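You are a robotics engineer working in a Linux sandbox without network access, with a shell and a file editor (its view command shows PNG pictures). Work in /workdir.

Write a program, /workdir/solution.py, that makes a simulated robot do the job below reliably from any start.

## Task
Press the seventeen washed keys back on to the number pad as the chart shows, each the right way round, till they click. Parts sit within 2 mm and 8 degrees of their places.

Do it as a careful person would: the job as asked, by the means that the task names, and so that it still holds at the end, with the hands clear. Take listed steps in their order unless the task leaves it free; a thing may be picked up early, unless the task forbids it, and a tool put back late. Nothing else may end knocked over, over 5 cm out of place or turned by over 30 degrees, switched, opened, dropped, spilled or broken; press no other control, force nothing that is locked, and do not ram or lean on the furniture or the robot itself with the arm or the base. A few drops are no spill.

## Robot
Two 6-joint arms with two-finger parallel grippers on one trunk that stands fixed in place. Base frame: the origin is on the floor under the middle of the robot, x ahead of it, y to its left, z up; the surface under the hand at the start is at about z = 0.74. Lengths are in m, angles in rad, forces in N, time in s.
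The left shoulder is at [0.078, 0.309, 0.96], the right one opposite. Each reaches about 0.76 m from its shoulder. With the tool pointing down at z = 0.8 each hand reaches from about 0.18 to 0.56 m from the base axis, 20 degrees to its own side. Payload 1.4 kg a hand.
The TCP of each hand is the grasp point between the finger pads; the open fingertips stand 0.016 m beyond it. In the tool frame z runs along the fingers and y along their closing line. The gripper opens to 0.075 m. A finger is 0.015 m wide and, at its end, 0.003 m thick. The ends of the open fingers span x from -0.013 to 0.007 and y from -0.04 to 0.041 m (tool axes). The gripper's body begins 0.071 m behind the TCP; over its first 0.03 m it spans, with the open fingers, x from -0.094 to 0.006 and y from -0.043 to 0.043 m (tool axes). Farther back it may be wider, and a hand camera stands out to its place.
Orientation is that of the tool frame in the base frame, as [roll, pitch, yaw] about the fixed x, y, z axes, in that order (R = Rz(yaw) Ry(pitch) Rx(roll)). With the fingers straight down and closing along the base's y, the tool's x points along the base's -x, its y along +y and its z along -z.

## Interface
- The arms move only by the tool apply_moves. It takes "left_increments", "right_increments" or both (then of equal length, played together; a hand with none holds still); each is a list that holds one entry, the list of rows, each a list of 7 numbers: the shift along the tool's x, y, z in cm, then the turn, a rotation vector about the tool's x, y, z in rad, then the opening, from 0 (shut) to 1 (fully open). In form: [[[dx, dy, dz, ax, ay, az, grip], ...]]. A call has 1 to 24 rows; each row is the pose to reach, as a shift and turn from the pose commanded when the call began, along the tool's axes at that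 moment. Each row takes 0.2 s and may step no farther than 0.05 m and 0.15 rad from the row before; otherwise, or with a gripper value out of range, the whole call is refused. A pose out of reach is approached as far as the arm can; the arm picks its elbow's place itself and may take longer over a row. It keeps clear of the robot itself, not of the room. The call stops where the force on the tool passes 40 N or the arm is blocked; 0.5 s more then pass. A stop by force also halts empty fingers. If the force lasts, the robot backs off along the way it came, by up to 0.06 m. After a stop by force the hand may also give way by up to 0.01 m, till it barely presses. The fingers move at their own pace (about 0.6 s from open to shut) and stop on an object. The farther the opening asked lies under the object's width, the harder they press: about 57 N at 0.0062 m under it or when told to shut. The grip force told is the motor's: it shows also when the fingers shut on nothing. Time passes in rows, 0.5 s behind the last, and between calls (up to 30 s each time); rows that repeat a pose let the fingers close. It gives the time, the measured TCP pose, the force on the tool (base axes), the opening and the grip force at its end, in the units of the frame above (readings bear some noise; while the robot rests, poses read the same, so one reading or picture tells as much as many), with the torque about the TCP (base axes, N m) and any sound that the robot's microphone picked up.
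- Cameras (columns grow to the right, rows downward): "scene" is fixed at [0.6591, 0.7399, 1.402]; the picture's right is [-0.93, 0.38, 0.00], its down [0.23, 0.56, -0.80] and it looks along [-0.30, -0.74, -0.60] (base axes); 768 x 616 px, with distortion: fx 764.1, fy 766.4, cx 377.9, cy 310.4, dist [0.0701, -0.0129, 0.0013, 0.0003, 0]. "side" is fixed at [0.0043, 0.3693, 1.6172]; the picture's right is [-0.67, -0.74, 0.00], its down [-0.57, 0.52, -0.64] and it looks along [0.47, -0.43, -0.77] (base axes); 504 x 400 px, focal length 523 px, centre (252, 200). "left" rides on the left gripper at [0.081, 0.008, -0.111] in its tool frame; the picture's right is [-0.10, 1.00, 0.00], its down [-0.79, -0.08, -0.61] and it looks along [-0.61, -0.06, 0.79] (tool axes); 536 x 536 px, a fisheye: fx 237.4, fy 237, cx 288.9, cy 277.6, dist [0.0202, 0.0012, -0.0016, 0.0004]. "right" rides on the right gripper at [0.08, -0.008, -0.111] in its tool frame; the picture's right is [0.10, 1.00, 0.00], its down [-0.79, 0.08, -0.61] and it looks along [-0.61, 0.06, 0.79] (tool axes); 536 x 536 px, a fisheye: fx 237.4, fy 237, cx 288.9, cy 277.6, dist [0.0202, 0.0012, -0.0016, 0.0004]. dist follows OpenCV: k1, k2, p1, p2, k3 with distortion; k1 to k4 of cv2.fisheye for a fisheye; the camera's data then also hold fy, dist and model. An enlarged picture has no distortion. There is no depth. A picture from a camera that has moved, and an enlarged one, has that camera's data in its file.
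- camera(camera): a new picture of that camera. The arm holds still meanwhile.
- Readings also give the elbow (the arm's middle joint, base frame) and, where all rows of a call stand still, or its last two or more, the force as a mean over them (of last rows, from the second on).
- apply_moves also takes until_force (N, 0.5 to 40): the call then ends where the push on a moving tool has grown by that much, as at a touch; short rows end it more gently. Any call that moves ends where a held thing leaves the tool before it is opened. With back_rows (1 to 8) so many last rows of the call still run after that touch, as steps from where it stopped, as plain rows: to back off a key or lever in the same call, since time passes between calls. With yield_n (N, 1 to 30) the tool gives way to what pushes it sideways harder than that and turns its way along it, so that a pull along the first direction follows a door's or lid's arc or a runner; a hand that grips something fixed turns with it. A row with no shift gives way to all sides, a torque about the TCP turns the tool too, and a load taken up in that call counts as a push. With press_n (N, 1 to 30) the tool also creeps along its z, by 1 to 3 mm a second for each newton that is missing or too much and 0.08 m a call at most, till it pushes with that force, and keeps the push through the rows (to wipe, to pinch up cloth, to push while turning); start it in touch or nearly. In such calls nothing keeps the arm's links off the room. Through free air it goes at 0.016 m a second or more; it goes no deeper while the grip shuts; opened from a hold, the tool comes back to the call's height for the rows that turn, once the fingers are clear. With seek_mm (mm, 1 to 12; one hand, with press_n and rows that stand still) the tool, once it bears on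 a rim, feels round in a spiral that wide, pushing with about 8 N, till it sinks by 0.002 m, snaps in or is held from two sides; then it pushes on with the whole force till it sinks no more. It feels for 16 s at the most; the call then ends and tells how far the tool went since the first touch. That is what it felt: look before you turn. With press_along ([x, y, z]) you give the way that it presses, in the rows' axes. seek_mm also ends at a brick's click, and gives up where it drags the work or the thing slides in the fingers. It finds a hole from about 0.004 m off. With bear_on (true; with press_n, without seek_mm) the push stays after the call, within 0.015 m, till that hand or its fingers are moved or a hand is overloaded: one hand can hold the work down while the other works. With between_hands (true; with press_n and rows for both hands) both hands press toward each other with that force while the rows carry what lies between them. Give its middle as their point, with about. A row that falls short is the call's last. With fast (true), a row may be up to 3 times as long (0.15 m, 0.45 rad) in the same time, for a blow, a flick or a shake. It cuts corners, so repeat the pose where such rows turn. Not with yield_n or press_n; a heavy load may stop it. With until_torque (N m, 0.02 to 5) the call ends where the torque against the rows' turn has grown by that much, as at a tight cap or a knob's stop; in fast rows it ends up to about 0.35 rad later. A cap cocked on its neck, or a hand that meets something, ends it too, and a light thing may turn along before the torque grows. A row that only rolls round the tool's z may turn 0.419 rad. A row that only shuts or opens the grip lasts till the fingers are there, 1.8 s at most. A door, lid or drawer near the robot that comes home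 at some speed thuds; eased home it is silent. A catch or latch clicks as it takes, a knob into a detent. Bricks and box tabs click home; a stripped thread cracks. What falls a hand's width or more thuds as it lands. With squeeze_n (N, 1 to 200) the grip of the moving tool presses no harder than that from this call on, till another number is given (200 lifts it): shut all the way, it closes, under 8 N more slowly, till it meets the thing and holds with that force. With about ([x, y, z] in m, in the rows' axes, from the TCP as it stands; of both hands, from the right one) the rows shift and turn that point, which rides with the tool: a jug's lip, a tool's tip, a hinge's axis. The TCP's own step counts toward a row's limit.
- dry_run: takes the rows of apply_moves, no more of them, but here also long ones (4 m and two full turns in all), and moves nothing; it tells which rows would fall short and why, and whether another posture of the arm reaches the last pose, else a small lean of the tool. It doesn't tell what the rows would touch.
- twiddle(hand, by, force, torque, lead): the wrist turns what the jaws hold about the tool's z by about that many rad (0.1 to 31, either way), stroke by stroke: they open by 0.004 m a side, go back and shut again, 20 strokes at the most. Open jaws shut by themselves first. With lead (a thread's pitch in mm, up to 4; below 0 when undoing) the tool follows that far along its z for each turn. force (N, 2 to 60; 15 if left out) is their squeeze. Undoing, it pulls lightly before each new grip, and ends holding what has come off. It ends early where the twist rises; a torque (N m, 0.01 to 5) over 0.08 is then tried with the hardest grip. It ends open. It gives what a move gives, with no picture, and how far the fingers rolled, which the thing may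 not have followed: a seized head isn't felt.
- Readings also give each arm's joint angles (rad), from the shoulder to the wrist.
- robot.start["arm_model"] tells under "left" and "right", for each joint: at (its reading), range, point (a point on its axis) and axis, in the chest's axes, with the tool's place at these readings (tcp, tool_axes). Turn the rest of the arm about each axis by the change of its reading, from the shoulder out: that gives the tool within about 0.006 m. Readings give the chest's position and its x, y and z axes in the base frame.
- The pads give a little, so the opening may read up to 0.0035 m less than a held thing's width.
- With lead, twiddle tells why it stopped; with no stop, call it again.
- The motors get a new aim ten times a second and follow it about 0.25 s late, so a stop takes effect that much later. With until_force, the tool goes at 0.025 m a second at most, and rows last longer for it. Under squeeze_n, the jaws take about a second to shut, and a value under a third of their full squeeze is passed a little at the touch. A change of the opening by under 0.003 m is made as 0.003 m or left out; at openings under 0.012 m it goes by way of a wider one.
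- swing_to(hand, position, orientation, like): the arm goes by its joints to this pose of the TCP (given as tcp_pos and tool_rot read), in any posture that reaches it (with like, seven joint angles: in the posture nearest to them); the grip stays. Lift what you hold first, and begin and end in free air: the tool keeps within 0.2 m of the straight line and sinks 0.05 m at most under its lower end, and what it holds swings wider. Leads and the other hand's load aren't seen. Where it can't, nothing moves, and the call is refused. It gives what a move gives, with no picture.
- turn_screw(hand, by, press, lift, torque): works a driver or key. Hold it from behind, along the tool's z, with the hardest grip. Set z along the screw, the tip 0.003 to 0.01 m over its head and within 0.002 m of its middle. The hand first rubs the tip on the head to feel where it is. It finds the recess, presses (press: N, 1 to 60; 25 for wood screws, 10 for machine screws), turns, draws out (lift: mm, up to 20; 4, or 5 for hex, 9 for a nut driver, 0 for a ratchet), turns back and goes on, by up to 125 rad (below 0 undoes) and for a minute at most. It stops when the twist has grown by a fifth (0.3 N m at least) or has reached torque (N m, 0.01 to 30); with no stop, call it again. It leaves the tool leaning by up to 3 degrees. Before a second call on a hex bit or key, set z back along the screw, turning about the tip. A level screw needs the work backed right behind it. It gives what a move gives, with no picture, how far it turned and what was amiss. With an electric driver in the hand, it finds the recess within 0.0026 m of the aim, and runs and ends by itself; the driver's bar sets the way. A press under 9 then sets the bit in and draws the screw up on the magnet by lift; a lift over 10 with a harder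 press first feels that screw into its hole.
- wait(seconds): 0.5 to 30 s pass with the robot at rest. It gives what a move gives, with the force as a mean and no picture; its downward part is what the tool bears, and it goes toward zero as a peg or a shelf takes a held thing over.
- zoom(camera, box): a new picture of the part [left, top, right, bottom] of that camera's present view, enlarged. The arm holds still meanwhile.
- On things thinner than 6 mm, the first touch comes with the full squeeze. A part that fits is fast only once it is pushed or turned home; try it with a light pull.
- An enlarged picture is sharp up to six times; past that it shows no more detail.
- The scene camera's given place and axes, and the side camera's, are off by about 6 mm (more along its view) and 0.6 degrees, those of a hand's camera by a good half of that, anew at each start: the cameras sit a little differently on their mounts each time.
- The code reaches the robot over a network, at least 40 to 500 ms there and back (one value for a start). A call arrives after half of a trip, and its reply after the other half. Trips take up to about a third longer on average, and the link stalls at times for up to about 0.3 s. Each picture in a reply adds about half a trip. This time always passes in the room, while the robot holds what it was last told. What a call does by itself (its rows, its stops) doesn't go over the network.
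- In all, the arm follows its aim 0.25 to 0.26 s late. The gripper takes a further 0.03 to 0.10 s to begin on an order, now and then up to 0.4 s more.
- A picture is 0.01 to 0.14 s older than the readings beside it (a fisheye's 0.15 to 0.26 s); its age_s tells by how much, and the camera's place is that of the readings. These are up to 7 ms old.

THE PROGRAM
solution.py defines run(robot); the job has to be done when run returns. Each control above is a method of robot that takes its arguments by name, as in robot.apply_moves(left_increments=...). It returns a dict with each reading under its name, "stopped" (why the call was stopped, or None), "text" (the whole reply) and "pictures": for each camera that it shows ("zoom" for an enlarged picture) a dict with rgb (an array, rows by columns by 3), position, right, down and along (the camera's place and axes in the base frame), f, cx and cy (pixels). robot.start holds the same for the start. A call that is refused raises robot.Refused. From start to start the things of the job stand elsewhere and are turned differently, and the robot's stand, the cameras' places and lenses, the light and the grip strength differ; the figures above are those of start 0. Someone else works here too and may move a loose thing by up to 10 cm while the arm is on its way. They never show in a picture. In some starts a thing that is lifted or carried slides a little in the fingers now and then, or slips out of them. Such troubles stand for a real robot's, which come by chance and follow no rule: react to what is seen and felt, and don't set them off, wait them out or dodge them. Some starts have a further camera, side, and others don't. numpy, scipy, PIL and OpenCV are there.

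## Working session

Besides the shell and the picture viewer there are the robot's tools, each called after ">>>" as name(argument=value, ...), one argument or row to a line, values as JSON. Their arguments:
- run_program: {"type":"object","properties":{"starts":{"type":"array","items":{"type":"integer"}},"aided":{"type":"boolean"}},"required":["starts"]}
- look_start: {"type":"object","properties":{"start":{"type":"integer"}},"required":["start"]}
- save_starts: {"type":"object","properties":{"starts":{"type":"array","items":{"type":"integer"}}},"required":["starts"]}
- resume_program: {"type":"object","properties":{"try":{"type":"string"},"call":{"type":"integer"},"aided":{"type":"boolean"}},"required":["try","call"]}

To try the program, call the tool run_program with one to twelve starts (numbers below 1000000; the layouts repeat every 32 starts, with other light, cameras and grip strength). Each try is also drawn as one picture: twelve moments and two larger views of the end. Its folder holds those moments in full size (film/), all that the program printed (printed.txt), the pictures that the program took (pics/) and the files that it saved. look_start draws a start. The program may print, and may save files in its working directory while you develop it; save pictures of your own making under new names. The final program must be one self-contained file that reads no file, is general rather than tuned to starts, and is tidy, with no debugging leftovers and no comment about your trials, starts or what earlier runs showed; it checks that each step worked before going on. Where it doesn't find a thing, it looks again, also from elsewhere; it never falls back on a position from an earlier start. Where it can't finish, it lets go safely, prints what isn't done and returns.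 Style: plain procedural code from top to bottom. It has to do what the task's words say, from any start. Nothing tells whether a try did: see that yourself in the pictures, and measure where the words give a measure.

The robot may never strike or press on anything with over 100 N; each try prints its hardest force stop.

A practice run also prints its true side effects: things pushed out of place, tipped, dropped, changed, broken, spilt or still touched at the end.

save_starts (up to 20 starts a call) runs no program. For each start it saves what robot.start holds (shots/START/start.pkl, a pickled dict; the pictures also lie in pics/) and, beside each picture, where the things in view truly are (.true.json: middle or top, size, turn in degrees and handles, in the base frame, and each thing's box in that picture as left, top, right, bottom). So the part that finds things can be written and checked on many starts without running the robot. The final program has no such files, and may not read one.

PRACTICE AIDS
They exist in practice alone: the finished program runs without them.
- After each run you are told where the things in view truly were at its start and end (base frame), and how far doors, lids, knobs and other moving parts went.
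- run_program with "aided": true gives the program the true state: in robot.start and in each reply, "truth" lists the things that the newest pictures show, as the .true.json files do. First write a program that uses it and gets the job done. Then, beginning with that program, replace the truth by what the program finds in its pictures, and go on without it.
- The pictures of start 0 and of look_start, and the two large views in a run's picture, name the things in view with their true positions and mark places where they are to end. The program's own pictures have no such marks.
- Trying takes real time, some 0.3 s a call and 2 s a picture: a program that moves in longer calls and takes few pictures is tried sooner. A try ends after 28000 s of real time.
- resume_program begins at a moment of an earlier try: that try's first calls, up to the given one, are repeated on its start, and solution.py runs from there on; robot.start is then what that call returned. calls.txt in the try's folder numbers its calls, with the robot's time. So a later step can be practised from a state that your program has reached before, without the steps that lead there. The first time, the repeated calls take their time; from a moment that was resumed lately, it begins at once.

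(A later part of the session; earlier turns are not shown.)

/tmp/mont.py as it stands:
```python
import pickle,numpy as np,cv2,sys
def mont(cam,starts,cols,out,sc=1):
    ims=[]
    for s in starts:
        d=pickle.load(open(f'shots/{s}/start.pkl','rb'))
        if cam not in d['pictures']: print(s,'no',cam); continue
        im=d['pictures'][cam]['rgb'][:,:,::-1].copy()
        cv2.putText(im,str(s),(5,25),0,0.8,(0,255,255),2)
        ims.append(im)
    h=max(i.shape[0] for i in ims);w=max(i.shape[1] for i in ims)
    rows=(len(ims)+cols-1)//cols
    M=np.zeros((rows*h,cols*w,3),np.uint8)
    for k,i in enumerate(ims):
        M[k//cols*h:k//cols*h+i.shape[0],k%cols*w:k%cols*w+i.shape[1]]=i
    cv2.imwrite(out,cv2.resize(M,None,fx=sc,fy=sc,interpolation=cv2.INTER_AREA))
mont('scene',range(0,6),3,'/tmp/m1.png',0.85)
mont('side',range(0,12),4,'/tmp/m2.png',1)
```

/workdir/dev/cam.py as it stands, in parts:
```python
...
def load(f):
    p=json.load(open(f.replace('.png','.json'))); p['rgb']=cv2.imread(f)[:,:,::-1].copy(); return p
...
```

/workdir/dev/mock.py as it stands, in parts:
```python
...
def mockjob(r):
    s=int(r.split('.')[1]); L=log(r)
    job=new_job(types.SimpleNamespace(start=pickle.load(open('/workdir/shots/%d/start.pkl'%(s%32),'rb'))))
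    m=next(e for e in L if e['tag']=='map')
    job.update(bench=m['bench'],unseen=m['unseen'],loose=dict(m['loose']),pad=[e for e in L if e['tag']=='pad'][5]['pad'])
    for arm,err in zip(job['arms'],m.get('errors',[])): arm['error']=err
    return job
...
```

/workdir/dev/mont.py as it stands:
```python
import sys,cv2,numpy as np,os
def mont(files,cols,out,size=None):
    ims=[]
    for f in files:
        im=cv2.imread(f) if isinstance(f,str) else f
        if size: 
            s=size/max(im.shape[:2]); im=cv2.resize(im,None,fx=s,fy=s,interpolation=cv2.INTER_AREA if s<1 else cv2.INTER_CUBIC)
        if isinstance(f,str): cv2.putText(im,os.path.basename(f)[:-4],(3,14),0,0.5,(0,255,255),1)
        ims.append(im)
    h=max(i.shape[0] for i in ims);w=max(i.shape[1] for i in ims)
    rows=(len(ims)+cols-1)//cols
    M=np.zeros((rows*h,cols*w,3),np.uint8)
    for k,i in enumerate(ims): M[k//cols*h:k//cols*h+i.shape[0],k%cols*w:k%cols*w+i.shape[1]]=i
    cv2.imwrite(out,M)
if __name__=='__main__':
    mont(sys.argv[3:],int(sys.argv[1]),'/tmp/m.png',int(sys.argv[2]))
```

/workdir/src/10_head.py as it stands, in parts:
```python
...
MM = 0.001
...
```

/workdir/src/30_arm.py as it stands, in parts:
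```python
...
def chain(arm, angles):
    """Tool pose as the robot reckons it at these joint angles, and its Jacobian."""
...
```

```bash
cd /workdir && for s in 17 18 19 20 21 22 23 24 26 29 30 76; do f=runs/024_start$s/dbg.txt; echo $s KEY $(grep -c "^KEY" $f) relay $(grep -c "relay cost" $f) PRESS $(grep -c ^PRESS $f) ASIDE $(grep -c "SET ASIDE" $f) MOVED $(grep -c "PAD MOVED" $f) trimF $(grep -c "trim FAILED" $f) fallen $(grep -c "fallen" $f) wide $(grep -c "(wide)" $f) NOPLAN $(grep -c "NO PLAN" $f); done; grep -B6 "SET ASIDE" runs/024_*/dbg.txt | sed 's/runs.024_start//; s/.dbg.txt//' | cut -c1-170 | head -150
```

```text
17 KEY 22 relay 5 PRESS 0 ASIDE 0 MOVED 0 trimF 2 fallen 3 wide 0 NOPLAN 0
18 KEY 27 relay 11 PRESS 0 ASIDE 1 MOVED 0 trimF 4 fallen 3 wide 0 NOPLAN 0
19 KEY 22 relay 6 PRESS 0 ASIDE 1 MOVED 0 trimF 4 fallen 0 wide 0 NOPLAN 0
20 KEY 23 relay 8 PRESS 0 ASIDE 2 MOVED 0 trimF 6 fallen 0 wide 0 NOPLAN 0
21 KEY 23 relay 7 PRESS 0 ASIDE 0 MOVED 0 trimF 13 fallen 1 wide 0 NOPLAN 0
22 KEY 26 relay 8 PRESS 0 ASIDE 0 MOVED 0 trimF 7 fallen 0 wide 0 NOPLAN 0
23 KEY 33 relay 9 PRESS 0 ASIDE 3 MOVED 0 trimF 9 fallen 13 wide 4 NOPLAN 0
24 KEY 24 relay 7 PRESS 0 ASIDE 2 MOVED 0 trimF 8 fallen 5 wide 1 NOPLAN 0
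26 KEY 27 relay 11 PRESS 0 ASIDE 2 MOVED 0 trimF 6 fallen 0 wide 2 NOPLAN 0
29 KEY 23 relay 5 PRESS 0 ASIDE 0 MOVED 0 trimF 11 fallen 0 wide 1 NOPLAN 0
30 KEY 22 relay 8 PRESS 0 ASIDE 0 MOVED 0 trimF 6 fallen 4 wide 1 NOPLAN 0
76 KEY 31 relay 17 PRESS 0 ASIDE 3 MOVED 0 trimF 9 fallen 3 wide 3 NOPLAN 4
18-   held 128 [0.84, 0.9] [ 0.1  0.2  0.4 -0.8  1.8 -0.1] 0.0177 [-0.2 -4.4  3.1]
18-KEY 8 cost 0.1 ('right', 20) t 877.5 call 457 [379.3 -97.6 747.2] -90 0
18-   see 8 129 [0.96, 1.0] (array([-0.4, -1.3,  0. ,  0.1, -0.4, -0. ]), 'z 740.1')
18-   see 8 130 [0.93, 1.0] (array([ 0.6, -0.1, -0.1,  0.1, -0.5, -0.1]), 'z 739.9')
18-     trim 10 2.00 -> 0.36
18-   held 131 [0.48, 0.71] [ 0.  -0.4  2.2  8.1  0.7  0.8] 0.0152 [-0.1  0.6  7.5]
18:  SET ASIDE 8 0.0152
--
19-   see / 69 [0.97, 0.86] (array([-2. , -0.7,  4.4,  0.4, -0.6,  0.6]), 'z 742.5')
19-   see / 70 [0.96, 0.75] (array([ 0.2, -0.1, -0.1,  0.2, -0.3, -0.2]), 'z 741.4')
19-     trim 3 11.34 -> 0.86
19-   see / 71 [0.96, 0.74] (array([ 0.4, -0. ,  0.3,  0.1, -0.6, -0. ]), 'z 741.0')
19-     trim 15 1.58 -> 0.61
19-   held 72 [0.97, 0.92] [-0.3 -0.1  0.9 -0.9  1.2  0.6] 0.0154 [ 0.1 -1.5  9. ]
19:  SET ASIDE / 0.0154
--
20-   see x 87 [0.98, 0.76] (array([-0. , -1.7, -1.4, -0.2, -0.7, -0.3]), 'z 740.5')
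20-   see x 88 [0.97, 0.79] (array([ 1.9,  0.9, -1. , -0.3, -1.8, -0.2]), 'z 739.0')
20-     trim 5 8.15 -> 0.55
20-   see x 89 [0.96, 0.82] (array([ 0.1, -0.4,  0.3, -0.1, -1.9,  0.2]), 'z 739.8')
20-     trim 0 0.86 -> 0.86
20-   held 90 [0.96, 0.91] [-0.1 -1.1  0.6  0.2 -0.4 -0.2] 0.0154 [ 0.1 -0.1  9. ]
20:  SET ASIDE x 0.0154
--
20-   see 4 140 [0.95, 1.0] (array([ 0.5,  4.2, -0.9,  0.8, -0.3, -0.3]), 'z 739.9')
20-   see 4 141 [0.91, 1.0] (array([ 0.1, -0.6, -0.3,  0.5, -0.5, -0.1]), 'z 739.7')
20-     trim 3 8.03 -> 0.65
20-   see 4 142 [0.91, 1.0] (array([-0.9,  0.2, -0.7,  0.7, -0.3,  0. ]), 'z 739.1')
20-     trim 9 2.13 -> 0.83
20-   held 143 [0.94, 0.95] [-0.2  0.7  0.7 -0.2  0.7  0. ] 0.0152 [-0.  -2.2  9. ]
20:  SET ASIDE 4 0.0152
--
23-   see 7 110 [0.9, 0.91] (array([-0.2, -0.4, -0.5,  0.3, -0.4,  0. ]), 'z 739.3')
23-     trim FAILED 15 3.03 -> 9.48
23-   see 7 111 [0.9, 0.92] (array([-0. ,  0.2,  0.4,  0.3, -0.5,  0.1]), 'z 739.9')
23-     trim 3 1.75 -> 0.49
23-   held 112 [0.92, 0.91] [-0.   0.4  0.1  0.4 -0.  -0.1] 0.0148 [ 0.  -1.7  9.8]
23-   >> STOP stopped in row 7 (right hand): the held thing left the tool; the commanded pose is now the measured one
23:  SET ASIDE 7 0.0
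--
23-KEY 5 cost 0.0 ('right', 20) t 1138.3 call 609 [361.5 -75.9 745.7] -91 0
23-   see 5 192 [0.95, 1.0] (array([-2.7, -1.4,  1.7,  0. , -0.4, -0.3]), 'z 740.4')
23-   see 5 193 [0.93, 0.94] (array([ 0.7, -0.3,  0.1,  0.2, -0.5, -0.1]), 'z 740.3')
23-     trim 0 0.94 -> 0.94
23-   held 194 [0.94, 0.99] [ 0.1  0.7 -0.2  0.5 -0.4  0. ] 0.0145 [ 0.  -2.1 10.3]
23-   >> STOP stopped in row 9 (right hand): the held thing left the tool; the commanded pose is now the measured one
23:  SET ASIDE 5 0.0
--
23-   see 0 298 [0.24, 0.96] (array([ 0.5, -3. ,  0.1, -0.1,  0.1, -0.2]), 'z 740.1')
23-     trim 1 3.75 -> 0.89
23-   see 0 299 [0.23, 0.95] (array([-0.2,  0.3, -0.1, -0. ,  0. ,  0.2]), 'z 740.0')
23-     trim 0 0.60 -> 0.60
23-   (wide)
23-   held 300 [0.45, 0.81] [ 0.   0.9  2.  20.9  0.1  0. ] 0.0341 [-0.1  1.3  8. ]
23:  SET ASIDE 0 0.0341
--
24-   see - 103 [0.98, 0.74] (array([ 0.4,  0.3, -0.2, -0. , -0.1, -0.1]), 'z 740.2')
24-     trim 3 1.35 -> 0.67
24-   held 104 [0.93, 0.85] [-0.2  1.  -0.   0.   0.   0.1] 0.0149 [ 0.2 -1.8 10.2]
24-   (wide)
24-   held 105 [0.93, 0.65] [-0.  -0.7 -2.2 -0.   0.4 -0.5] 0.0138 [ 0.1 -1.1 12.4]
24-   over 105 [-0.7 -1.7 17.3 -0.4  0.3 -0.5]
24:  SET ASIDE - 0.0138
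--
24-   see 1 191 [0.92, 1.0] (array([ 0.5,  0.2, -0.2,  0.5, -0.5, -0.1]), 'z 739.7')
24-     trim FAILED 15 10.30 -> 1.84
24-   see 1 192 [0.91, 0.98] (array([-0.1,  0.1,  0.1,  0.4, -0.6,  0.2]), 'z 739.9')
24-     trim 7 1.88 -> 0.50
24-   held 193 [0.92, 0.93] [-0.2  0.1 -0.2  0.4  0.5 -0.1] 0.0145 [ 0.1 -1.2 10.2]
24-   >> STOP stopped in row 16 (right hand): the held thing left the tool; the commanded pose is now the measured one
24:  SET ASIDE 1 0.0
--
26-   see 8 103 [0.91, 1.0] (array([-5.2, -0.4,  5.8,  0.5, -0.7, -0.8]), 'z 741.4')
26-   see 8 104 [0.91, 0.92] (array([-0.8,  0.6,  0. ,  0.3, -0.5,  0.1]), 'z 740.8')
26-     trim 8 5.46 -> 0.79
26-   see 8 105 [0.96, 0.89] (array([ 0.3, -0.1,  0.4,  0.2,  0.1, -0.2]), 'z 740.9')
26-     trim 8 1.50 -> 0.92
26-   held 106 [0.94, 0.95] [ 0.   0.6  0.9 -0.5  0.3  0.2] 0.0152 [ 0.2 -1.6  8.7]
26:  SET ASIDE 8 0.0152
--
26-   see 6 149 [0.95, 1.0] (array([ 0.4,  2.6, -3.2,  0.4, -0.4, -1. ]), 'z 741.2')
26-   see 6 150 [0.92, 1.0] (array([ 0.4,  0.4,  0.2,  0.4, -0.6,  0.1]), 'z 740.8')
26-     trim 4 18.94 -> 0.53
26-   see 6 151 [0.91, 0.97] (array([ 0.2,  0.3, -0.1,  0.3, -0.6, -0.1]), 'z 740.4')
26-     trim 0 0.67 -> 0.67
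26-   held 152 [0.93, 0.91] [-0.2  1.9  1.5 -0.7  0.8  0.5] 0.0155 [ 0.  -3.   8.3]
26:  SET ASIDE 6 0.0155
--
76-     trim FAILED 15 2.24 -> 6.06
76-   see 1 177 [0.9, 0.99] (array([-0.9, -1. ,  0.2,  0.1, -0.5, -0.2]), 'z 740.5')
76-     trim 15 5.00 -> 0.95
76-   see 1 178 [0.89, 1.0] (array([ 0.7, -0.1,  0.2,  0.3, -0.5, -0.1]), 'z 740.5')
76-     trim 0 0.79 -> 0.79
76-   held 179 [0.95, 0.79] [-0.5  0.8 -0.3 -0.4  0.6  0.2] 0.0147 [-0.4 -2.5 10.2]
76:  SET ASIDE 1 0.0147
--
76-   check 233 {}
76-KEY Del cost 0.1 ('left', 25) t 1711.2 call 1011 [425.1 109.1 747. ] -95 0
76-   see Del 234 [0.93, 0.99] (array([-0.3, -2.5,  0.5, -0.1, -0.4,  0.2]), 'z 740.4')
76-   see Del 235 [0.88, 0.99] (array([-0.2, -0.3, -0.7, -0.1, -0.5, -0.2]), 'z 739.6')
76-     trim 5 2.69 -> 0.51
76-   held 236 [0.62, 0.74] [-0.1  0.9  1.   3.7  0.   0.6] 0.015 [-0.1 -1.5  9.2]
76:  SET ASIDE Del 0.015
--
76-   see Enter 250 [0.92, 1.0] (array([ 0.5,  0.7, -0. ,  0.5, -0.1,  0.1]), 'z 740.4')
76-     trim 2 7.00 -> 0.97
76-   see Enter 251 [0.92, 0.99] (array([-0.5, -0.9, -0.3,  0.5, -0.2, -0.2]), 'z 740.0')
76-     trim 7 2.03 -> 0.89
76-   (wide)
76-   held 252 [0.86, 0.99] [ 0.   2.8  2.1  0.2  0.1 -0.2] 0.0157 [-0.1 -2.9  7.9]
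76:  SET ASIDE Enter 0.0157
```

```bash
cd /workdir && sed -n 283,335p runs/024_start23/dbg.txt | cut -c1-170; echo ......; sed -n '70,82p;180,215p' runs/024_start29/dbg.txt | cut -c1-170; sed -n 1,12p runs/024_start76/dbg.txt
```

```text
KEY 5 cost 0.0 ('right', 20) t 1138.3 call 609 [361.5 -75.9 745.7] -91 0
   see 5 192 [0.95, 1.0] (array([-2.7, -1.4,  1.7,  0. , -0.4, -0.3]), 'z 740.4')
   see 5 193 [0.93, 0.94] (array([ 0.7, -0.3,  0.1,  0.2, -0.5, -0.1]), 'z 740.3')
     trim 0 0.94 -> 0.94
   held 194 [0.94, 0.99] [ 0.1  0.7 -0.2  0.5 -0.4  0. ] 0.0145 [ 0.  -2.1 10.3]
   >> STOP stopped in row 9 (right hand): the held thing left the tool; the commanded pose is now the measured one
  SET ASIDE 5 0.0
   check 195 {}
  read 197 - 0.59 0.14 [387.5 -94.7 740. ] 90
  fallen 197 (1, 1) 0.97 [395.8 -94.3 754.4] 179
  read 198 / 0.55 0.11 [ 485.2 -148.7  740. ] -160
  read 199 - 0.56 0.24 [500.2 -21.3 741.5] 179
KEY 5 cost inf None t 1170.9 call 627 [395.8 -94.3 747.4] 3 179
  relay 5 left 43 [366.7 259.  750.1] -8 105
   see 5 200 [0.0, 0.91] (array([ 2.1,  0.4, -0.6, -0.4,  0. ,  0.4]), 'z 739.8')
   see 5 201 [0.0, 0.88] (array([-0.1,  0.2, -0.3, -0.1,  0.7, -0.2]), 'z 739.6')
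     trim 6 5.13 -> 0.53
   see 5 202 [0.0, 0.89] (array([ 0.2, -0.4,  0.1, -0.1, -0. , -0.1]), 'z 739.9')
     trim 0 0.52 -> 0.52
   held 203 [0.0, 0.77] [-0.3  0.1 -0.3 -0.5  0.1  0.6] 0.0178 [-4.3 -0.  11.1]
  read 205 / 0.62 0.09 [360.5 266.2 738. ] 122
  fallen 205 (1, 1) 0.98 [370.5 258.2 749.1] 105
KEY 5 cost inf None t 1231.5 call 652 [363.8 259.  747.3] -97 105
  relay 5 left 48 [322.9 259.5 743.5] -99 25
   see 5 206 [0.52, 0.92] (array([-1.8,  0.6, -0.8, -0.2,  0.4, -1. ]), 'z 738.2')
   see 5 207 [0.5, 0.98] (array([-0.8,  0.7, -1.7,  0.1,  0.1,  0.7]), 'z 737.9')
     trim 9 2.67 -> 0.93
   held 208 [0.53, 0.76] [ 0.1 -0.2 -0.2 -0.9 -0.2  0.7] 0.0178 [-0.1 -4.6 11.9]
  read 216 - 0.57 0.15 [ 484.8 -150.7  740.8] 84
  fallen 216 (1, 1) 0.22 [ 480.5 -118.1  746.7] 105
  read 217 - 0.57 0.20 [500.3 -21.6 741.8] 177
  fallen 217 (1, 1) 0.20 [491.1 -69.1 745.6] 105
  read 226 5 0.99 0.92 [319.4 263.3 744.4] 80
KEY 5 cost inf ('right', 15) t 1365.0 call 712 [319.4 263.3 751.5] 80 0
  relay cost 0.5
  relay 5 left 20 [360. -80. 740.] -91 0
   see 5 227 [0.96, 1.0] (array([-1.3, -0.6, -4.9,  0.1, -0.4,  0.2]), 'z 739.4')
   see 5 228 [0.94, 0.88] (array([-0.1,  0.5, -0.6,  0. , -0.2,  0.1]), 'z 739.2')
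   >> STOP stopped in row 4 (left hand): the force on the tool passed its limit at 40 N (the readings are from after the stop); the commanded pose is now the measured one
     trim FAILED 5 1.47 -> 2.90
   see 5 229 [0.94, 0.81] (array([-0.5, -0.2,  0.3,  0.1, -0.2, -0.1]), 'z 739.7')
     trim FAILED 15 1.84 -> 2.23
   see 5 230 [0.94, 0.94] (array([-0.2, -0.4, -0.1,  0.1, -0.3,  0. ]), 'z 739.7')
     trim 0 0.70 -> 0.70
   held 231 [0.87, 0.99] [ 1.1 -0.3  1.  -2.2 -1.   1.5] 0.0174 [-5.5  0.2  2.3]
KEY 5 cost 0.0 ('right', 20) t 1432.1 call 750 [354.6 -74.6 746.1] -91 0
   see 5 232 [0.96, 0.98] (array([ 1.1, -0.1,  1.8,  0. , -0.4, -0.5]), 'z 740.8')
   see 5 233 [0.94, 1.0] (array([ 1. , -0.8, -0.3, -0.1, -0.3, -0.2]), 'z 740.2')
     trim 9 9.84 -> 0.78
   see 5 234 [0.93, 0.96] (array([-0.4,  0.7,  0.2, -0. , -0.5,  0.2]), 'z 740.3')
     trim 5 1.13 -> 0.87
   held 235 [0.94, 0.98] [ 0.1  0.9 -0.1  0.3 -0.3 -0.3] 0.0146 [ 0.  -1.1 10.1]
   held 236 [0.97, 0.73] [-0.1 -0.  -0.1 -0.3  0.3 -0.1] 0.0146 [ 0.  -1.1 10.2]
......
   over 61 [ 1.1 -1.  19.7 -0.8 -0.2 -0.1]
   held 62 [0.91, 0.95] [-0.   0.1  0.   0.3  0.1 -0.1] 0.0152 [-0.3 -1.7  9.9]
   over 62 [ 0.1 -1.3  5.8 -0.2  0.3  0.1]
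     trim 1 4.81 -> 0.30
   held 63 [0.93, 0.85] [ 0.1  0.  -0.1 -0.1  0.1 -0.1] 0.0152 [-0.4 -1.8 10. ]
   over 63 [0.5 0.6 6.4 0.2 0.3 0. ]
     trim 8 1.05 -> 0.95
   held 64 [0.93, 0.86] [-0.  -0.   0.   0.4  0.  -0. ] 0.0152 [-0.4 -1.7  9.9]
   over 64 [ 0.  -0.1  1.   0.5  0.5  0. ]
   >> STOP stopped in row 9 (left hand): the arm was blocked; the commanded pose is now the measured one
     press 15 [2.3, -0.94, 11.49] snap 0.0152
   open 0.0152 0.0182 rose 6.2
   check 65 {}
   over 109 [ 0.9 -1.   8.9  0.   0.2 -0.1]
     trim 4 7.54 -> 0.64
   held 110 [0.87, 0.53] [ 0.  -0.2 -0.1  1.   0.2  0.1] 0.0146 [ 0.1 -0.7 10.2]
   over 110 [-1.9  0.6  9.   1.5  1.1  0.2]
     trim 7 2.79 -> 0.90
   held 111 [0.73, 0.74] [ 0.   0.   0.1 -0.4 -0.1 -0. ] 0.0146 [ 0.1 -0.9 10.1]
   over 111 [ 0.2 -0.2  1.2  0.8  0.3 -0.1]
   >> STOP stopped in row 9 (right hand): the arm was blocked; the commanded pose is now the measured one
     press 15 [-0.62, -0.39, 11.66] snap 0.0146
   open 0.0146 0.0177 rose 5.9
   check 112 {}
KEY 4 cost inf ('left', 25) t 596.1 call 348 [ 726.  -182.9  752.4] 72 0
  relay cost 12.8
  relay 4 right 48 [380. -20. 740.] -151 0
   see 4 113 [0.91, 0.9] (array([ 2.3, -2. , -5.8, -0.8, -0.5, -1.2]), 'z 739.5')
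   see 4 114 [0.78, 0.74] (array([-1. ,  1. , -0.5, -0.6, -0.6,  0.8]), 'z 739.4')
   >> STOP stopped in row 4 (right hand): the force on the tool passed its limit at 40 N (the readings are from after the stop); the commanded pose is now the measured on
     trim FAILED 12 3.05 -> 3.17
   see 4 115 [0.81, 0.76] (array([ 2.7,  0.5,  1.5, -0.5, -0.7, -0.1]), 'z 741.2')
     trim 2 3.33 -> 0.68
   see 4 116 [0.83, 0.69] (array([-0.3,  0.1, -0.2, -0.6, -0.6,  0. ]), 'z 740.2')
     trim 0 0.56 -> 0.56
   (wide)
   held 117 [0.11, 0.33] True 0.0179 [-0.7  3.9  3.6]
KEY 4 cost 0.3 ('left', 30) t 662.0 call 380 [371.5 -22.6 744. ] -150 0
   see 4 118 [0.91, 0.97] (array([ 1.3,  5.4,  3.9, -0.7,  0.3, 12.2]), 'z 740.7')
   see 4 119 [0.92, 1.0] (array([ 0.8,  0.4, -0.4,  0. , -0.5,  0.1]), 'z 740.0')
     trim 8 13.95 -> 0.66
   see 4 120 [0.92, 0.98] (array([ 0.8,  0.6,  0. , -0.1, -0.6,  0.1]), 'z 740.0')
     trim 1 1.34 -> 0.43
   held 121 [0.91, 0.85] [ 0.1  0.1 -0.1 -0.5  0.3 -0.2] 0.0146 [-0.2 -1.2 10. ]
   held 122 [0.91, 0.76] [ 0.1 -0.  -0.2 -0.4 -0.1  0.5] 0.0146 [-0.2 -1.3 10.2]
   over 122 [ 0.1  2.9 24.4  0.  -0.2  0.4]
   held 123 [0.9, 0.84] [-0.   0.1  0.1  0.4  0.3 -0.3] 0.0146 [-0.3 -1.3 10.1]
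   over 123 [ 2.9  1.8 11.6  1.3  0.1 -0.2]
     trim 6 3.70 -> 0.57
  pad 1.5942226468997942 [537.2  76.  740. ] -87.99999999999999
  cal left 3 17 [  0.   -1.4  -3.1 -51.2  21.1  -7.1] [-23.    5.4  -3.3   1.   -3.4  -6. ]
  cal left 4 17 [  0.   -4.3  -3.4 -43.7  -7.1 -40.1] [-29.3  -8.5  -4.8   2.5  -7.5  35.7]
  cal left 5 17 [  0.   -6.3  -4.9 -43.7  -3.6 -43.9] [-31.5  -9.8  -5.4   0.4  -5.1  37.9]
  mount left 7 [-1.4 -2.2  6.  -4.5  2.8 -2. ]
  cal right 8 14 [  0.   -0.1  -2.  -23.7  -4.9 -23.6] [12.  -4.5 -1.1 -0.1  0.1  0.9]
  cal right 9 17 [  0.   -2.2   0.2 -28.5  -1.5 -28.2] [ 7.4 -2.2 -0.5 -3.1  0.3 -5.6]
  cal right 10 17 [  0.   -7.6  -2.9 -22.4 -14.2 -30.3] [  4.4  -2.9  -3.5  -5.9  -2.3 -13. ]
  mount right 12 [-2.9 -0.6  7.   2.1 10.6 -3.3]
PAD [560.3  66.7 740. ] -90.17018494369121
  read 14 8 0.99 0.97 [514.8 165.1 740.2] -82
  read 15 / 0.57 0.08 [546.3 114.9 741.8] -68
```

```bash
cd /workdir && python - <<'E'
import pickle,numpy as np
np.set_printoptions(precision=2,suppress=True,linewidth=200)
for s in (23,29):
    S=pickle.load(open('runs/024_start%d/sends.pkl'%s,'rb'))
    for i,e in enumerate(S):
        if not e['whole'] and e['by']=='trim':
            for f in S[i-6:i+3]: print(s,f['by'],f['call'],f['m1'],((f['m1']-f['m0'])*1000).round(),((f['aims'][min(1,len(f['aims'])-1)]-f['m0'])*1000).round(),f['force'],f['whole'])
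import glob
for d in sorted(glob.glob('runs/024_*')):
    S=pickle.load(open(d+'/sends.pkl','rb'))
    top=sorted(S,key=lambda e:-np.linalg.norm(e['force']))[:4]
    print(d[-7:],[(e['by'],e['call'],round(float(np.linalg.norm(e['force']))),round(float(e['m1'][2]),2)) for e in top])
E
python dev/show.py 24.29 4 480 114 115 116 117
```

```text
23 follow 715 [0.22 0.39 2.36 0.47 1.96 1.61] [   1.  103.   30. -134.   -7.    7.] [ 13.  46.  29. -45. -25.  27.] [0.6, 0.5, -0.4] True
23 trim 717 [0.22 0.37 2.36 0.47 1.94 1.61] [ -1. -20.   1.  -3. -12.   0.] [  3. -58.   8.  22. -44.  13.] [0.2, -1.2, 2.1] True
23 trim 718 [0.22 0.39 2.36 0.47 1.95 1.61] [ 2. 21. -1.  2.  1.  1.] [ 4. 57.  8. 22. 11. 13.] [-1.1, -0.5, 1.8] True
23 trim 719 [0.22 0.38 2.36 0.47 1.95 1.61] [  1. -12.   0.  -0.  10.   0.] [  4. -58.   8.  22.  40.  13.] [-1.1, 1.9, 1.7] True
23 trim 720 [0.22 0.39 2.36 0.47 1.96 1.61] [-1. 12. -1.  0.  2. -1.] [ 4. 43.  8. 22. 11. 13.] [-0.8, 0.6, 2.1] True
23 trim 721 [0.22 0.37 2.36 0.47 1.95 1.61] [  1. -16.   0.  -0. -11.   0.] [  3. -57.   8.  22. -42.  13.] [-1.8, -0.2, 1.4] True
23 trim 722 [0.22 0.39 2.36 0.47 1.95 1.61] [-1. 15.  0.  0. -0. -0.] [ 4. 46.  8. 22. 11. 13.] [-0.6, -1.0, 1.5] False
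23 trim 724 [0.23 0.37 2.36 0.47 1.95 1.62] [  3. -18.   0.   5.   0.   3.] [  6. -57.   8.  23.  13.  13.] [-0.3, 0.7, 1.7] True
23 trim 725 [0.23 0.39 2.36 0.48 1.95 1.62] [-0. 19.  0.  2. -0.  2.] [ 4. 48.  8. 22. 11. 13.] [1.4, 0.1, 1.8] True
29 trim 360 [0.24 1.47 0.41 0.46 1.83 0.27] [  0.  -7. -31.  38.   1.  -0.] [  3. -65.   7.   9.   8.   9.] [0.4, -0.6, 1.9] True
29 trim 361 [0.24 1.48 0.43 0.43 1.83 0.27] [ -1.  13.  19. -30.  -0.   0.] [  3.  63.   7. -58.   8.   9.] [-0.4, -0.6, 1.5] True
29 trim 362 [0.24 1.48 0.42 0.45 1.83 0.27] [ -0.  -4. -17.  23.   1.   0.] [  3. -64.   9.   6.   8.   9.] [2.7, 0.4, 1.1] True
29 trim 363 [0.24 1.49 0.42 0.44 1.83 0.27] [  0.   8.   6. -13.  -1.  -0.] [  3.  49.   7. -54.   8.   9.] [-5.5, -0.9, 0.7] True
29 trim 364 [0.24 1.5  0.39 0.46 1.83 0.26] [  0.  11. -28.  24.   0.  -0.] [  3. -64.   8.   6.   8.   9.] [2.3, 1.1, 2.5] True
29 trim 365 [0.24 1.52 0.37 0.46 1.83 0.27] [  0.  17. -26.  -4.   0.   0.] [  3.   5.   7. -56.   8.   9.] [1.7, 0.4, 3.8] True
29 trim 366 [0.24 1.5  0.38 0.46 1.83 0.27] [ -1. -12.  14.   5.  -0.   0.] [  3. -66.   7.   9.   8.   9.] [4.2, 1.6, 2.5] False
29 trim 368 [0.24 1.5  0.39 0.46 1.84 0.27] [ 2. -0.  4. -7.  1.  2.] [  5.   4.   8. -59.  10.  10.] [-5.3, -1.8, 0.0] True
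29 trim 369 [0.24 1.51 0.37 0.45 1.84 0.27] [  0.   6. -14.  -6.   0.   0.] [  3.   4.   7. -57.   8.   9.] [-6.2, -2.5, 2.1] True
start17 [('ramp', 780, 17, 1.35), ('ramp', 812, 14, 1.26), ('ramp', 631, 14, 1.18), ('ramp', 738, 14, 1.19)]
start18 [('ramp', 956, 16, 1.64), ('ramp', 513, 16, 1.3), ('ramp', 996, 16, 1.65), ('ramp', 763, 15, 1.41)]
start19 [('ramp', 848, 16, 1.66), ('ramp', 617, 16, 1.44), ('ramp', 468, 15, 1.43), ('ramp', 336, 14, 1.34)]
start20 [('ramp', 1026, 16, 1.79), ('ramp', 914, 16, 1.72), ('ramp', 767, 15, 1.59), ('ramp', 407, 15, 1.41)]
start21 [('ramp', 958, 16, 1.63), ('ramp', 787, 13, 1.49), ('ramp', 438, 13, 1.38), ('ramp', 839, 13, 1.55)]
start22 [('ramp', 414, 16, 1.35), ('ramp', 177, 16, 1.39), ('ramp', 345, 16, 1.32), ('ramp', 792, 15, 1.59)]
start23 [('ramp', 1011, 17, 1.39), ('ramp', 280, 15, 1.41), ('ramp', 543, 15, 1.33), ('ramp', 1310, 15, 1.66)]
start24 [('ramp', 894, 16, 1.46), ('ramp', 185, 13, 1.23), ('ramp', 601, 13, 1.34), ('ramp', 268, 13, 1.23)]
start26 [('ramp', 975, 14, 1.29), ('ramp', 709, 14, 1.15), ('ramp', 271, 14, 1.1), ('ramp', 508, 14, 1.18)]
start29 [('ramp', 868, 16, 1.29), ('ramp', 276, 15, 1.09), ('ramp', 542, 14, 1.24), ('ramp', 753, 14, 1.17)]
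start30 [('ramp', 910, 17, 1.72), ('ramp', 851, 13, 1.6), ('ramp', 525, 13, 1.35), ('ramp', 340, 13, 1.4)]
start76 [('ramp', 1006, 17, 1.45), ('ramp', 1048, 15, 1.3), ('ramp', 511, 15, 1.3), ('ramp', 910, 15, 1.25)]
```

View /tmp/m.png

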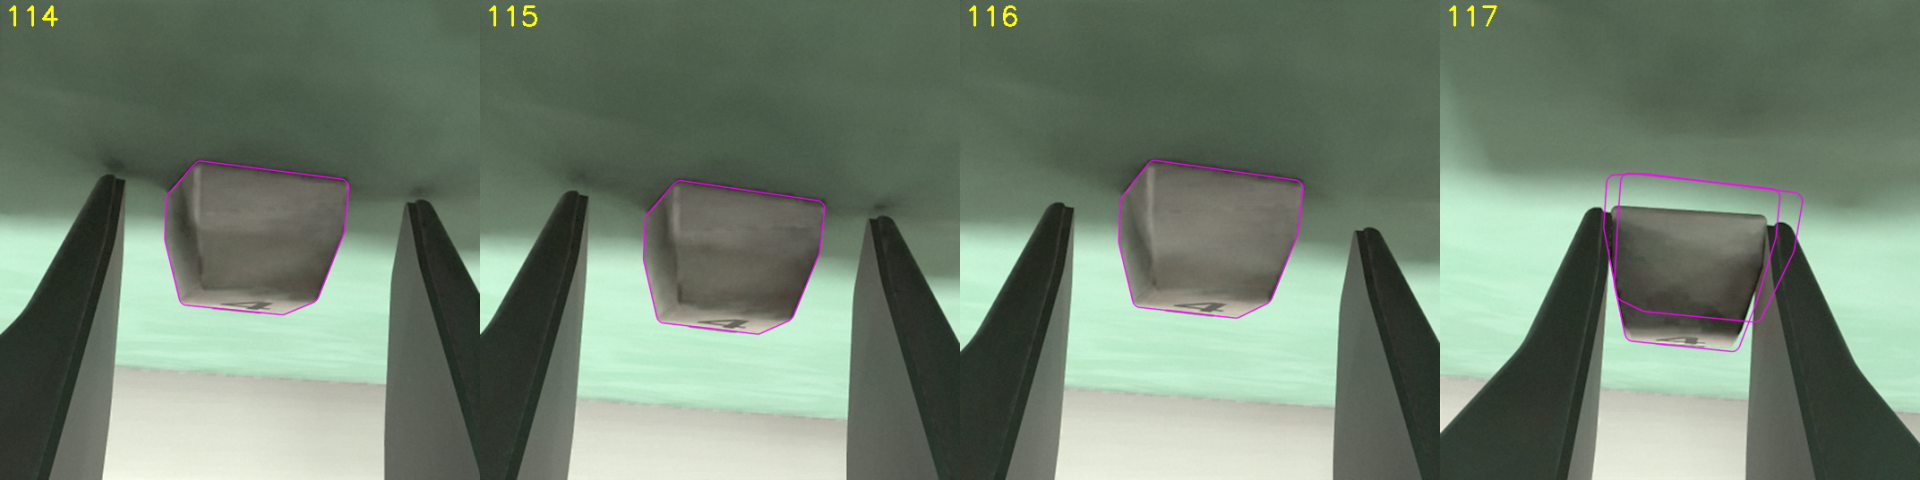

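```bash
cd /workdir && cat > dev/trimstat.py <<'E'
import sys; sys.path.insert(0,'/workdir/dev')
from mock import *
job=mockjob('22.12'); arms={a['hand']:a for a in job['arms']}
rows=[]
for di,d in enumerate(sorted(glob.glob('runs/%03d_*'%int(sys.argv[1])))):
    S=pickle.load(open(d+'/sends.pkl','rb'))
    for e in S:
        if e['by']!='trim': continue
        arm=arms[e['hand']]; r=np.linalg.norm((chain(arm,e['m0'])[0][:3,3]-arm['foot'])[:2])
        turns=e['aims'][2]-e['aims'][0]
        q0=e['m0']-e['play']*np.tanh((e['a0']-e['m0'])/.003); q1=e['m1']-e['play']*np.tanh((e['aims'][-1]-e['m1'])/.003)
        for j in (1,3,4):
            if abs(turns[j])>1e-6: rows.append((di*2+(e['hand']=='left'),j,r,turns[j]/MM,(e['aims'][1]-q0)[j]/MM,(q1-q0)[j]/MM,e['m0'][2]))
R=np.array(rows); np.save('/tmp/R.npy',R); print(len(R))
for j in (1,3,4):
  for sg in (-1,1):
    for lo,hi in ((0,.33),(.33,.4),(.4,.47),(.47,.54),(.54,.6),(.6,.8)):
        m=(R[:,1]==j)&(R[:,3]*sg>0)&(R[:,2]>lo)&(R[:,2]<=hi); X=R[m]; mv=X[:,5]*sg>1.5
        if mv.sum()>3: print(j,sg,lo,len(X),'moved %.2f'%mv.mean(),'want %.1f'%np.median(abs(X[:,3])),'over',np.percentile((X[:,5]-X[:,3])*sg,[5,25,50,75,95]),'peak-move',np.percentile((X[mv,4]-X[mv,5])*sg,[10,50,90]))
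E
python dev/trimstat.py 24; cat runs/024*/dbg.txt | grep "trim" | awk '{print $2}' | sort -n | uniq -c | paste -s
```

```text
7374
1 -1 0 100 moved 0.82 want 5.7 over [-8.4  1.   7.9 13.7 21.3] peak-move [26.1 31.6 40.8]
1 -1 0.33 135 moved 0.84 want 3.6 over [-1.7  0.9  4.2  9.3 14.1] peak-move [31.2 37.6 43.8]
1 -1 0.4 438 moved 0.49 want 2.0 over [-3.3 -1.5 -0.5  3.4 16.3] peak-move [31.7 41.8 52. ]
1 -1 0.47 362 moved 0.31 want 2.3 over [-6.5 -2.7 -1.4 -0.2  6.7] peak-move [41.8 48.8 61.5]
1 -1 0.54 219 moved 0.21 want 2.6 over [-4.6 -3.5 -2.  -0.9  3.1] peak-move [45.6 52.3 64.4]
1 -1 0.6 26 moved 0.15 want 3.1 over [-4.2 -3.1 -2.6 -1.3  3.4] peak-move [54.  58.3 59.8]
1 1 0 88 moved 0.92 want 9.7 over [-1.8  1.2  4.5  7.5  9.9] peak-move [21.5 25.2 34.4]
1 1 0.33 182 moved 0.74 want 3.5 over [-2.4 -0.7  1.4  5.7 10.2] peak-move [24.6 30.2 34.3]
1 1 0.4 549 moved 0.56 want 3.1 over [-6.5 -2.2 -0.8  1.7  6.5] peak-move [28.7 35.  45.8]
1 1 0.47 332 moved 0.49 want 3.2 over [-5.9 -2.4 -1.1  0.4  4.7] peak-move [30.1 36.6 45.1]
1 1 0.54 153 moved 0.52 want 5.1 over [-6.9 -4.4 -1.4  0.5  4.8] peak-move [33.1 38.4 44.4]
1 1 0.6 15 moved 0.73 want 8.0 over [-4.2 -2.6 -1.3  0.5 11.9] peak-move [28.3 40.9 44.9]
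3 -1 0 37 moved 0.70 want 6.0 over [-8.3 -5.4  2.   7.5 11.7] peak-move [20.3 26.5 37.9]
3 -1 0.33 68 moved 0.85 want 4.8 over [-5.9 -1.6  2.   5.1 10.7] peak-move [23.5 35.9 50.8]
3 -1 0.4 897 moved 0.40 want 3.2 over [-4.7 -2.9 -2.  -0.6  6.8] peak-move [23.  38.1 50. ]
3 -1 0.47 931 moved 0.39 want 2.9 over [-4.7 -2.6 -1.8 -0.5  4.9] peak-move [24.2 33.9 49.7]
3 -1 0.54 187 moved 0.76 want 4.5 over [-5.6 -1.8  0.2  3.3 10.1] peak-move [26.2 38.8 51.5]
3 -1 0.6 17 moved 0.76 want 14.5 over [-14.3 -11.7  -3.9  -1.2  10.1] peak-move [27.8 40.2 52.3]
3 1 0 18 moved 1.00 want 7.0 over [-2.8  0.3  1.3  4.1  8.4] peak-move [19.9 26.9 36.8]
3 1 0.33 47 moved 0.66 want 3.9 over [-5.2 -2.9 -2.   1.7  6.6] peak-move [18.2 24.6 34.4]
3 1 0.4 95 moved 0.80 want 5.0 over [-5.8 -2.5 -0.3  2.   4.8] peak-move [13.2 24.9 30.8]
3 1 0.47 111 moved 0.77 want 4.3 over [-7.9 -3.1 -0.8  3.   8.5] peak-move [11.4 23.8 33.4]
3 1 0.54 92 moved 0.70 want 3.5 over [-4.9 -2.5 -0.3  1.8  6.7] peak-move [12.  24.7 33.1]
4 -1 0 29 moved 0.93 want 5.9 over [-2.9 -0.3  0.7  1.9  4.3] peak-move [22.  25.  33.8]
4 -1 0.33 76 moved 0.84 want 5.4 over [-7.3 -1.8 -0.1  1.8  3.6] peak-move [17.8 22.2 29.3]
4 -1 0.4 287 moved 0.86 want 4.2 over [-3.5 -1.3  0.1  1.8  5.4] peak-move [16.7 21.8 29.7]
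4 -1 0.47 348 moved 0.82 want 4.4 over [-4.3 -1.6  0.   1.2  3.3] peak-move [18.6 23.3 32.4]
4 -1 0.54 141 moved 0.84 want 4.5 over [-3.9 -1.3 -0.1  1.3  3.5] peak-move [16.8 21.9 31.8]
4 -1 0.6 4 moved 1.00 want 7.0 over [-1.5 -0.6  0.1  1.4  3.8] peak-move [17.7 26.7 28. ]
4 1 0 29 moved 0.83 want 5.4 over [-3.4 -1.4  0.4  2.2  5.7] peak-move [26.6 29.6 32.6]
4 1 0.33 57 moved 0.95 want 5.2 over [-3.5 -1.   1.   3.1  7.6] peak-move [22.5 28.3 40.2]
4 1 0.4 466 moved 0.60 want 3.5 over [-4.9 -2.2 -1.1  0.7  5.9] peak-move [24.6 35.6 43.4]
4 1 0.47 639 moved 0.56 want 3.4 over [-4.3 -2.3 -1.2  0.6  4. ] peak-move [23.3 30.4 44. ]
4 1 0.54 187 moved 0.82 want 4.4 over [-4.9 -1.8 -0.2  2.1  7.2] peak-move [23.9 31.8 47.8]
4 1 0.6 11 moved 1.00 want 6.3 over [-4.4 -3.3 -1.4  0.2  1.3] peak-move [28.1 39.9 42. ]
    205 0	     85 FAILED	    137 1	    111 2	     92 3	     54 4	     62 5	     52 6	     39 7	     42 8	     21 9	     17 10	     21 11	     13 12	     17 13	     11 14	      8 15
```

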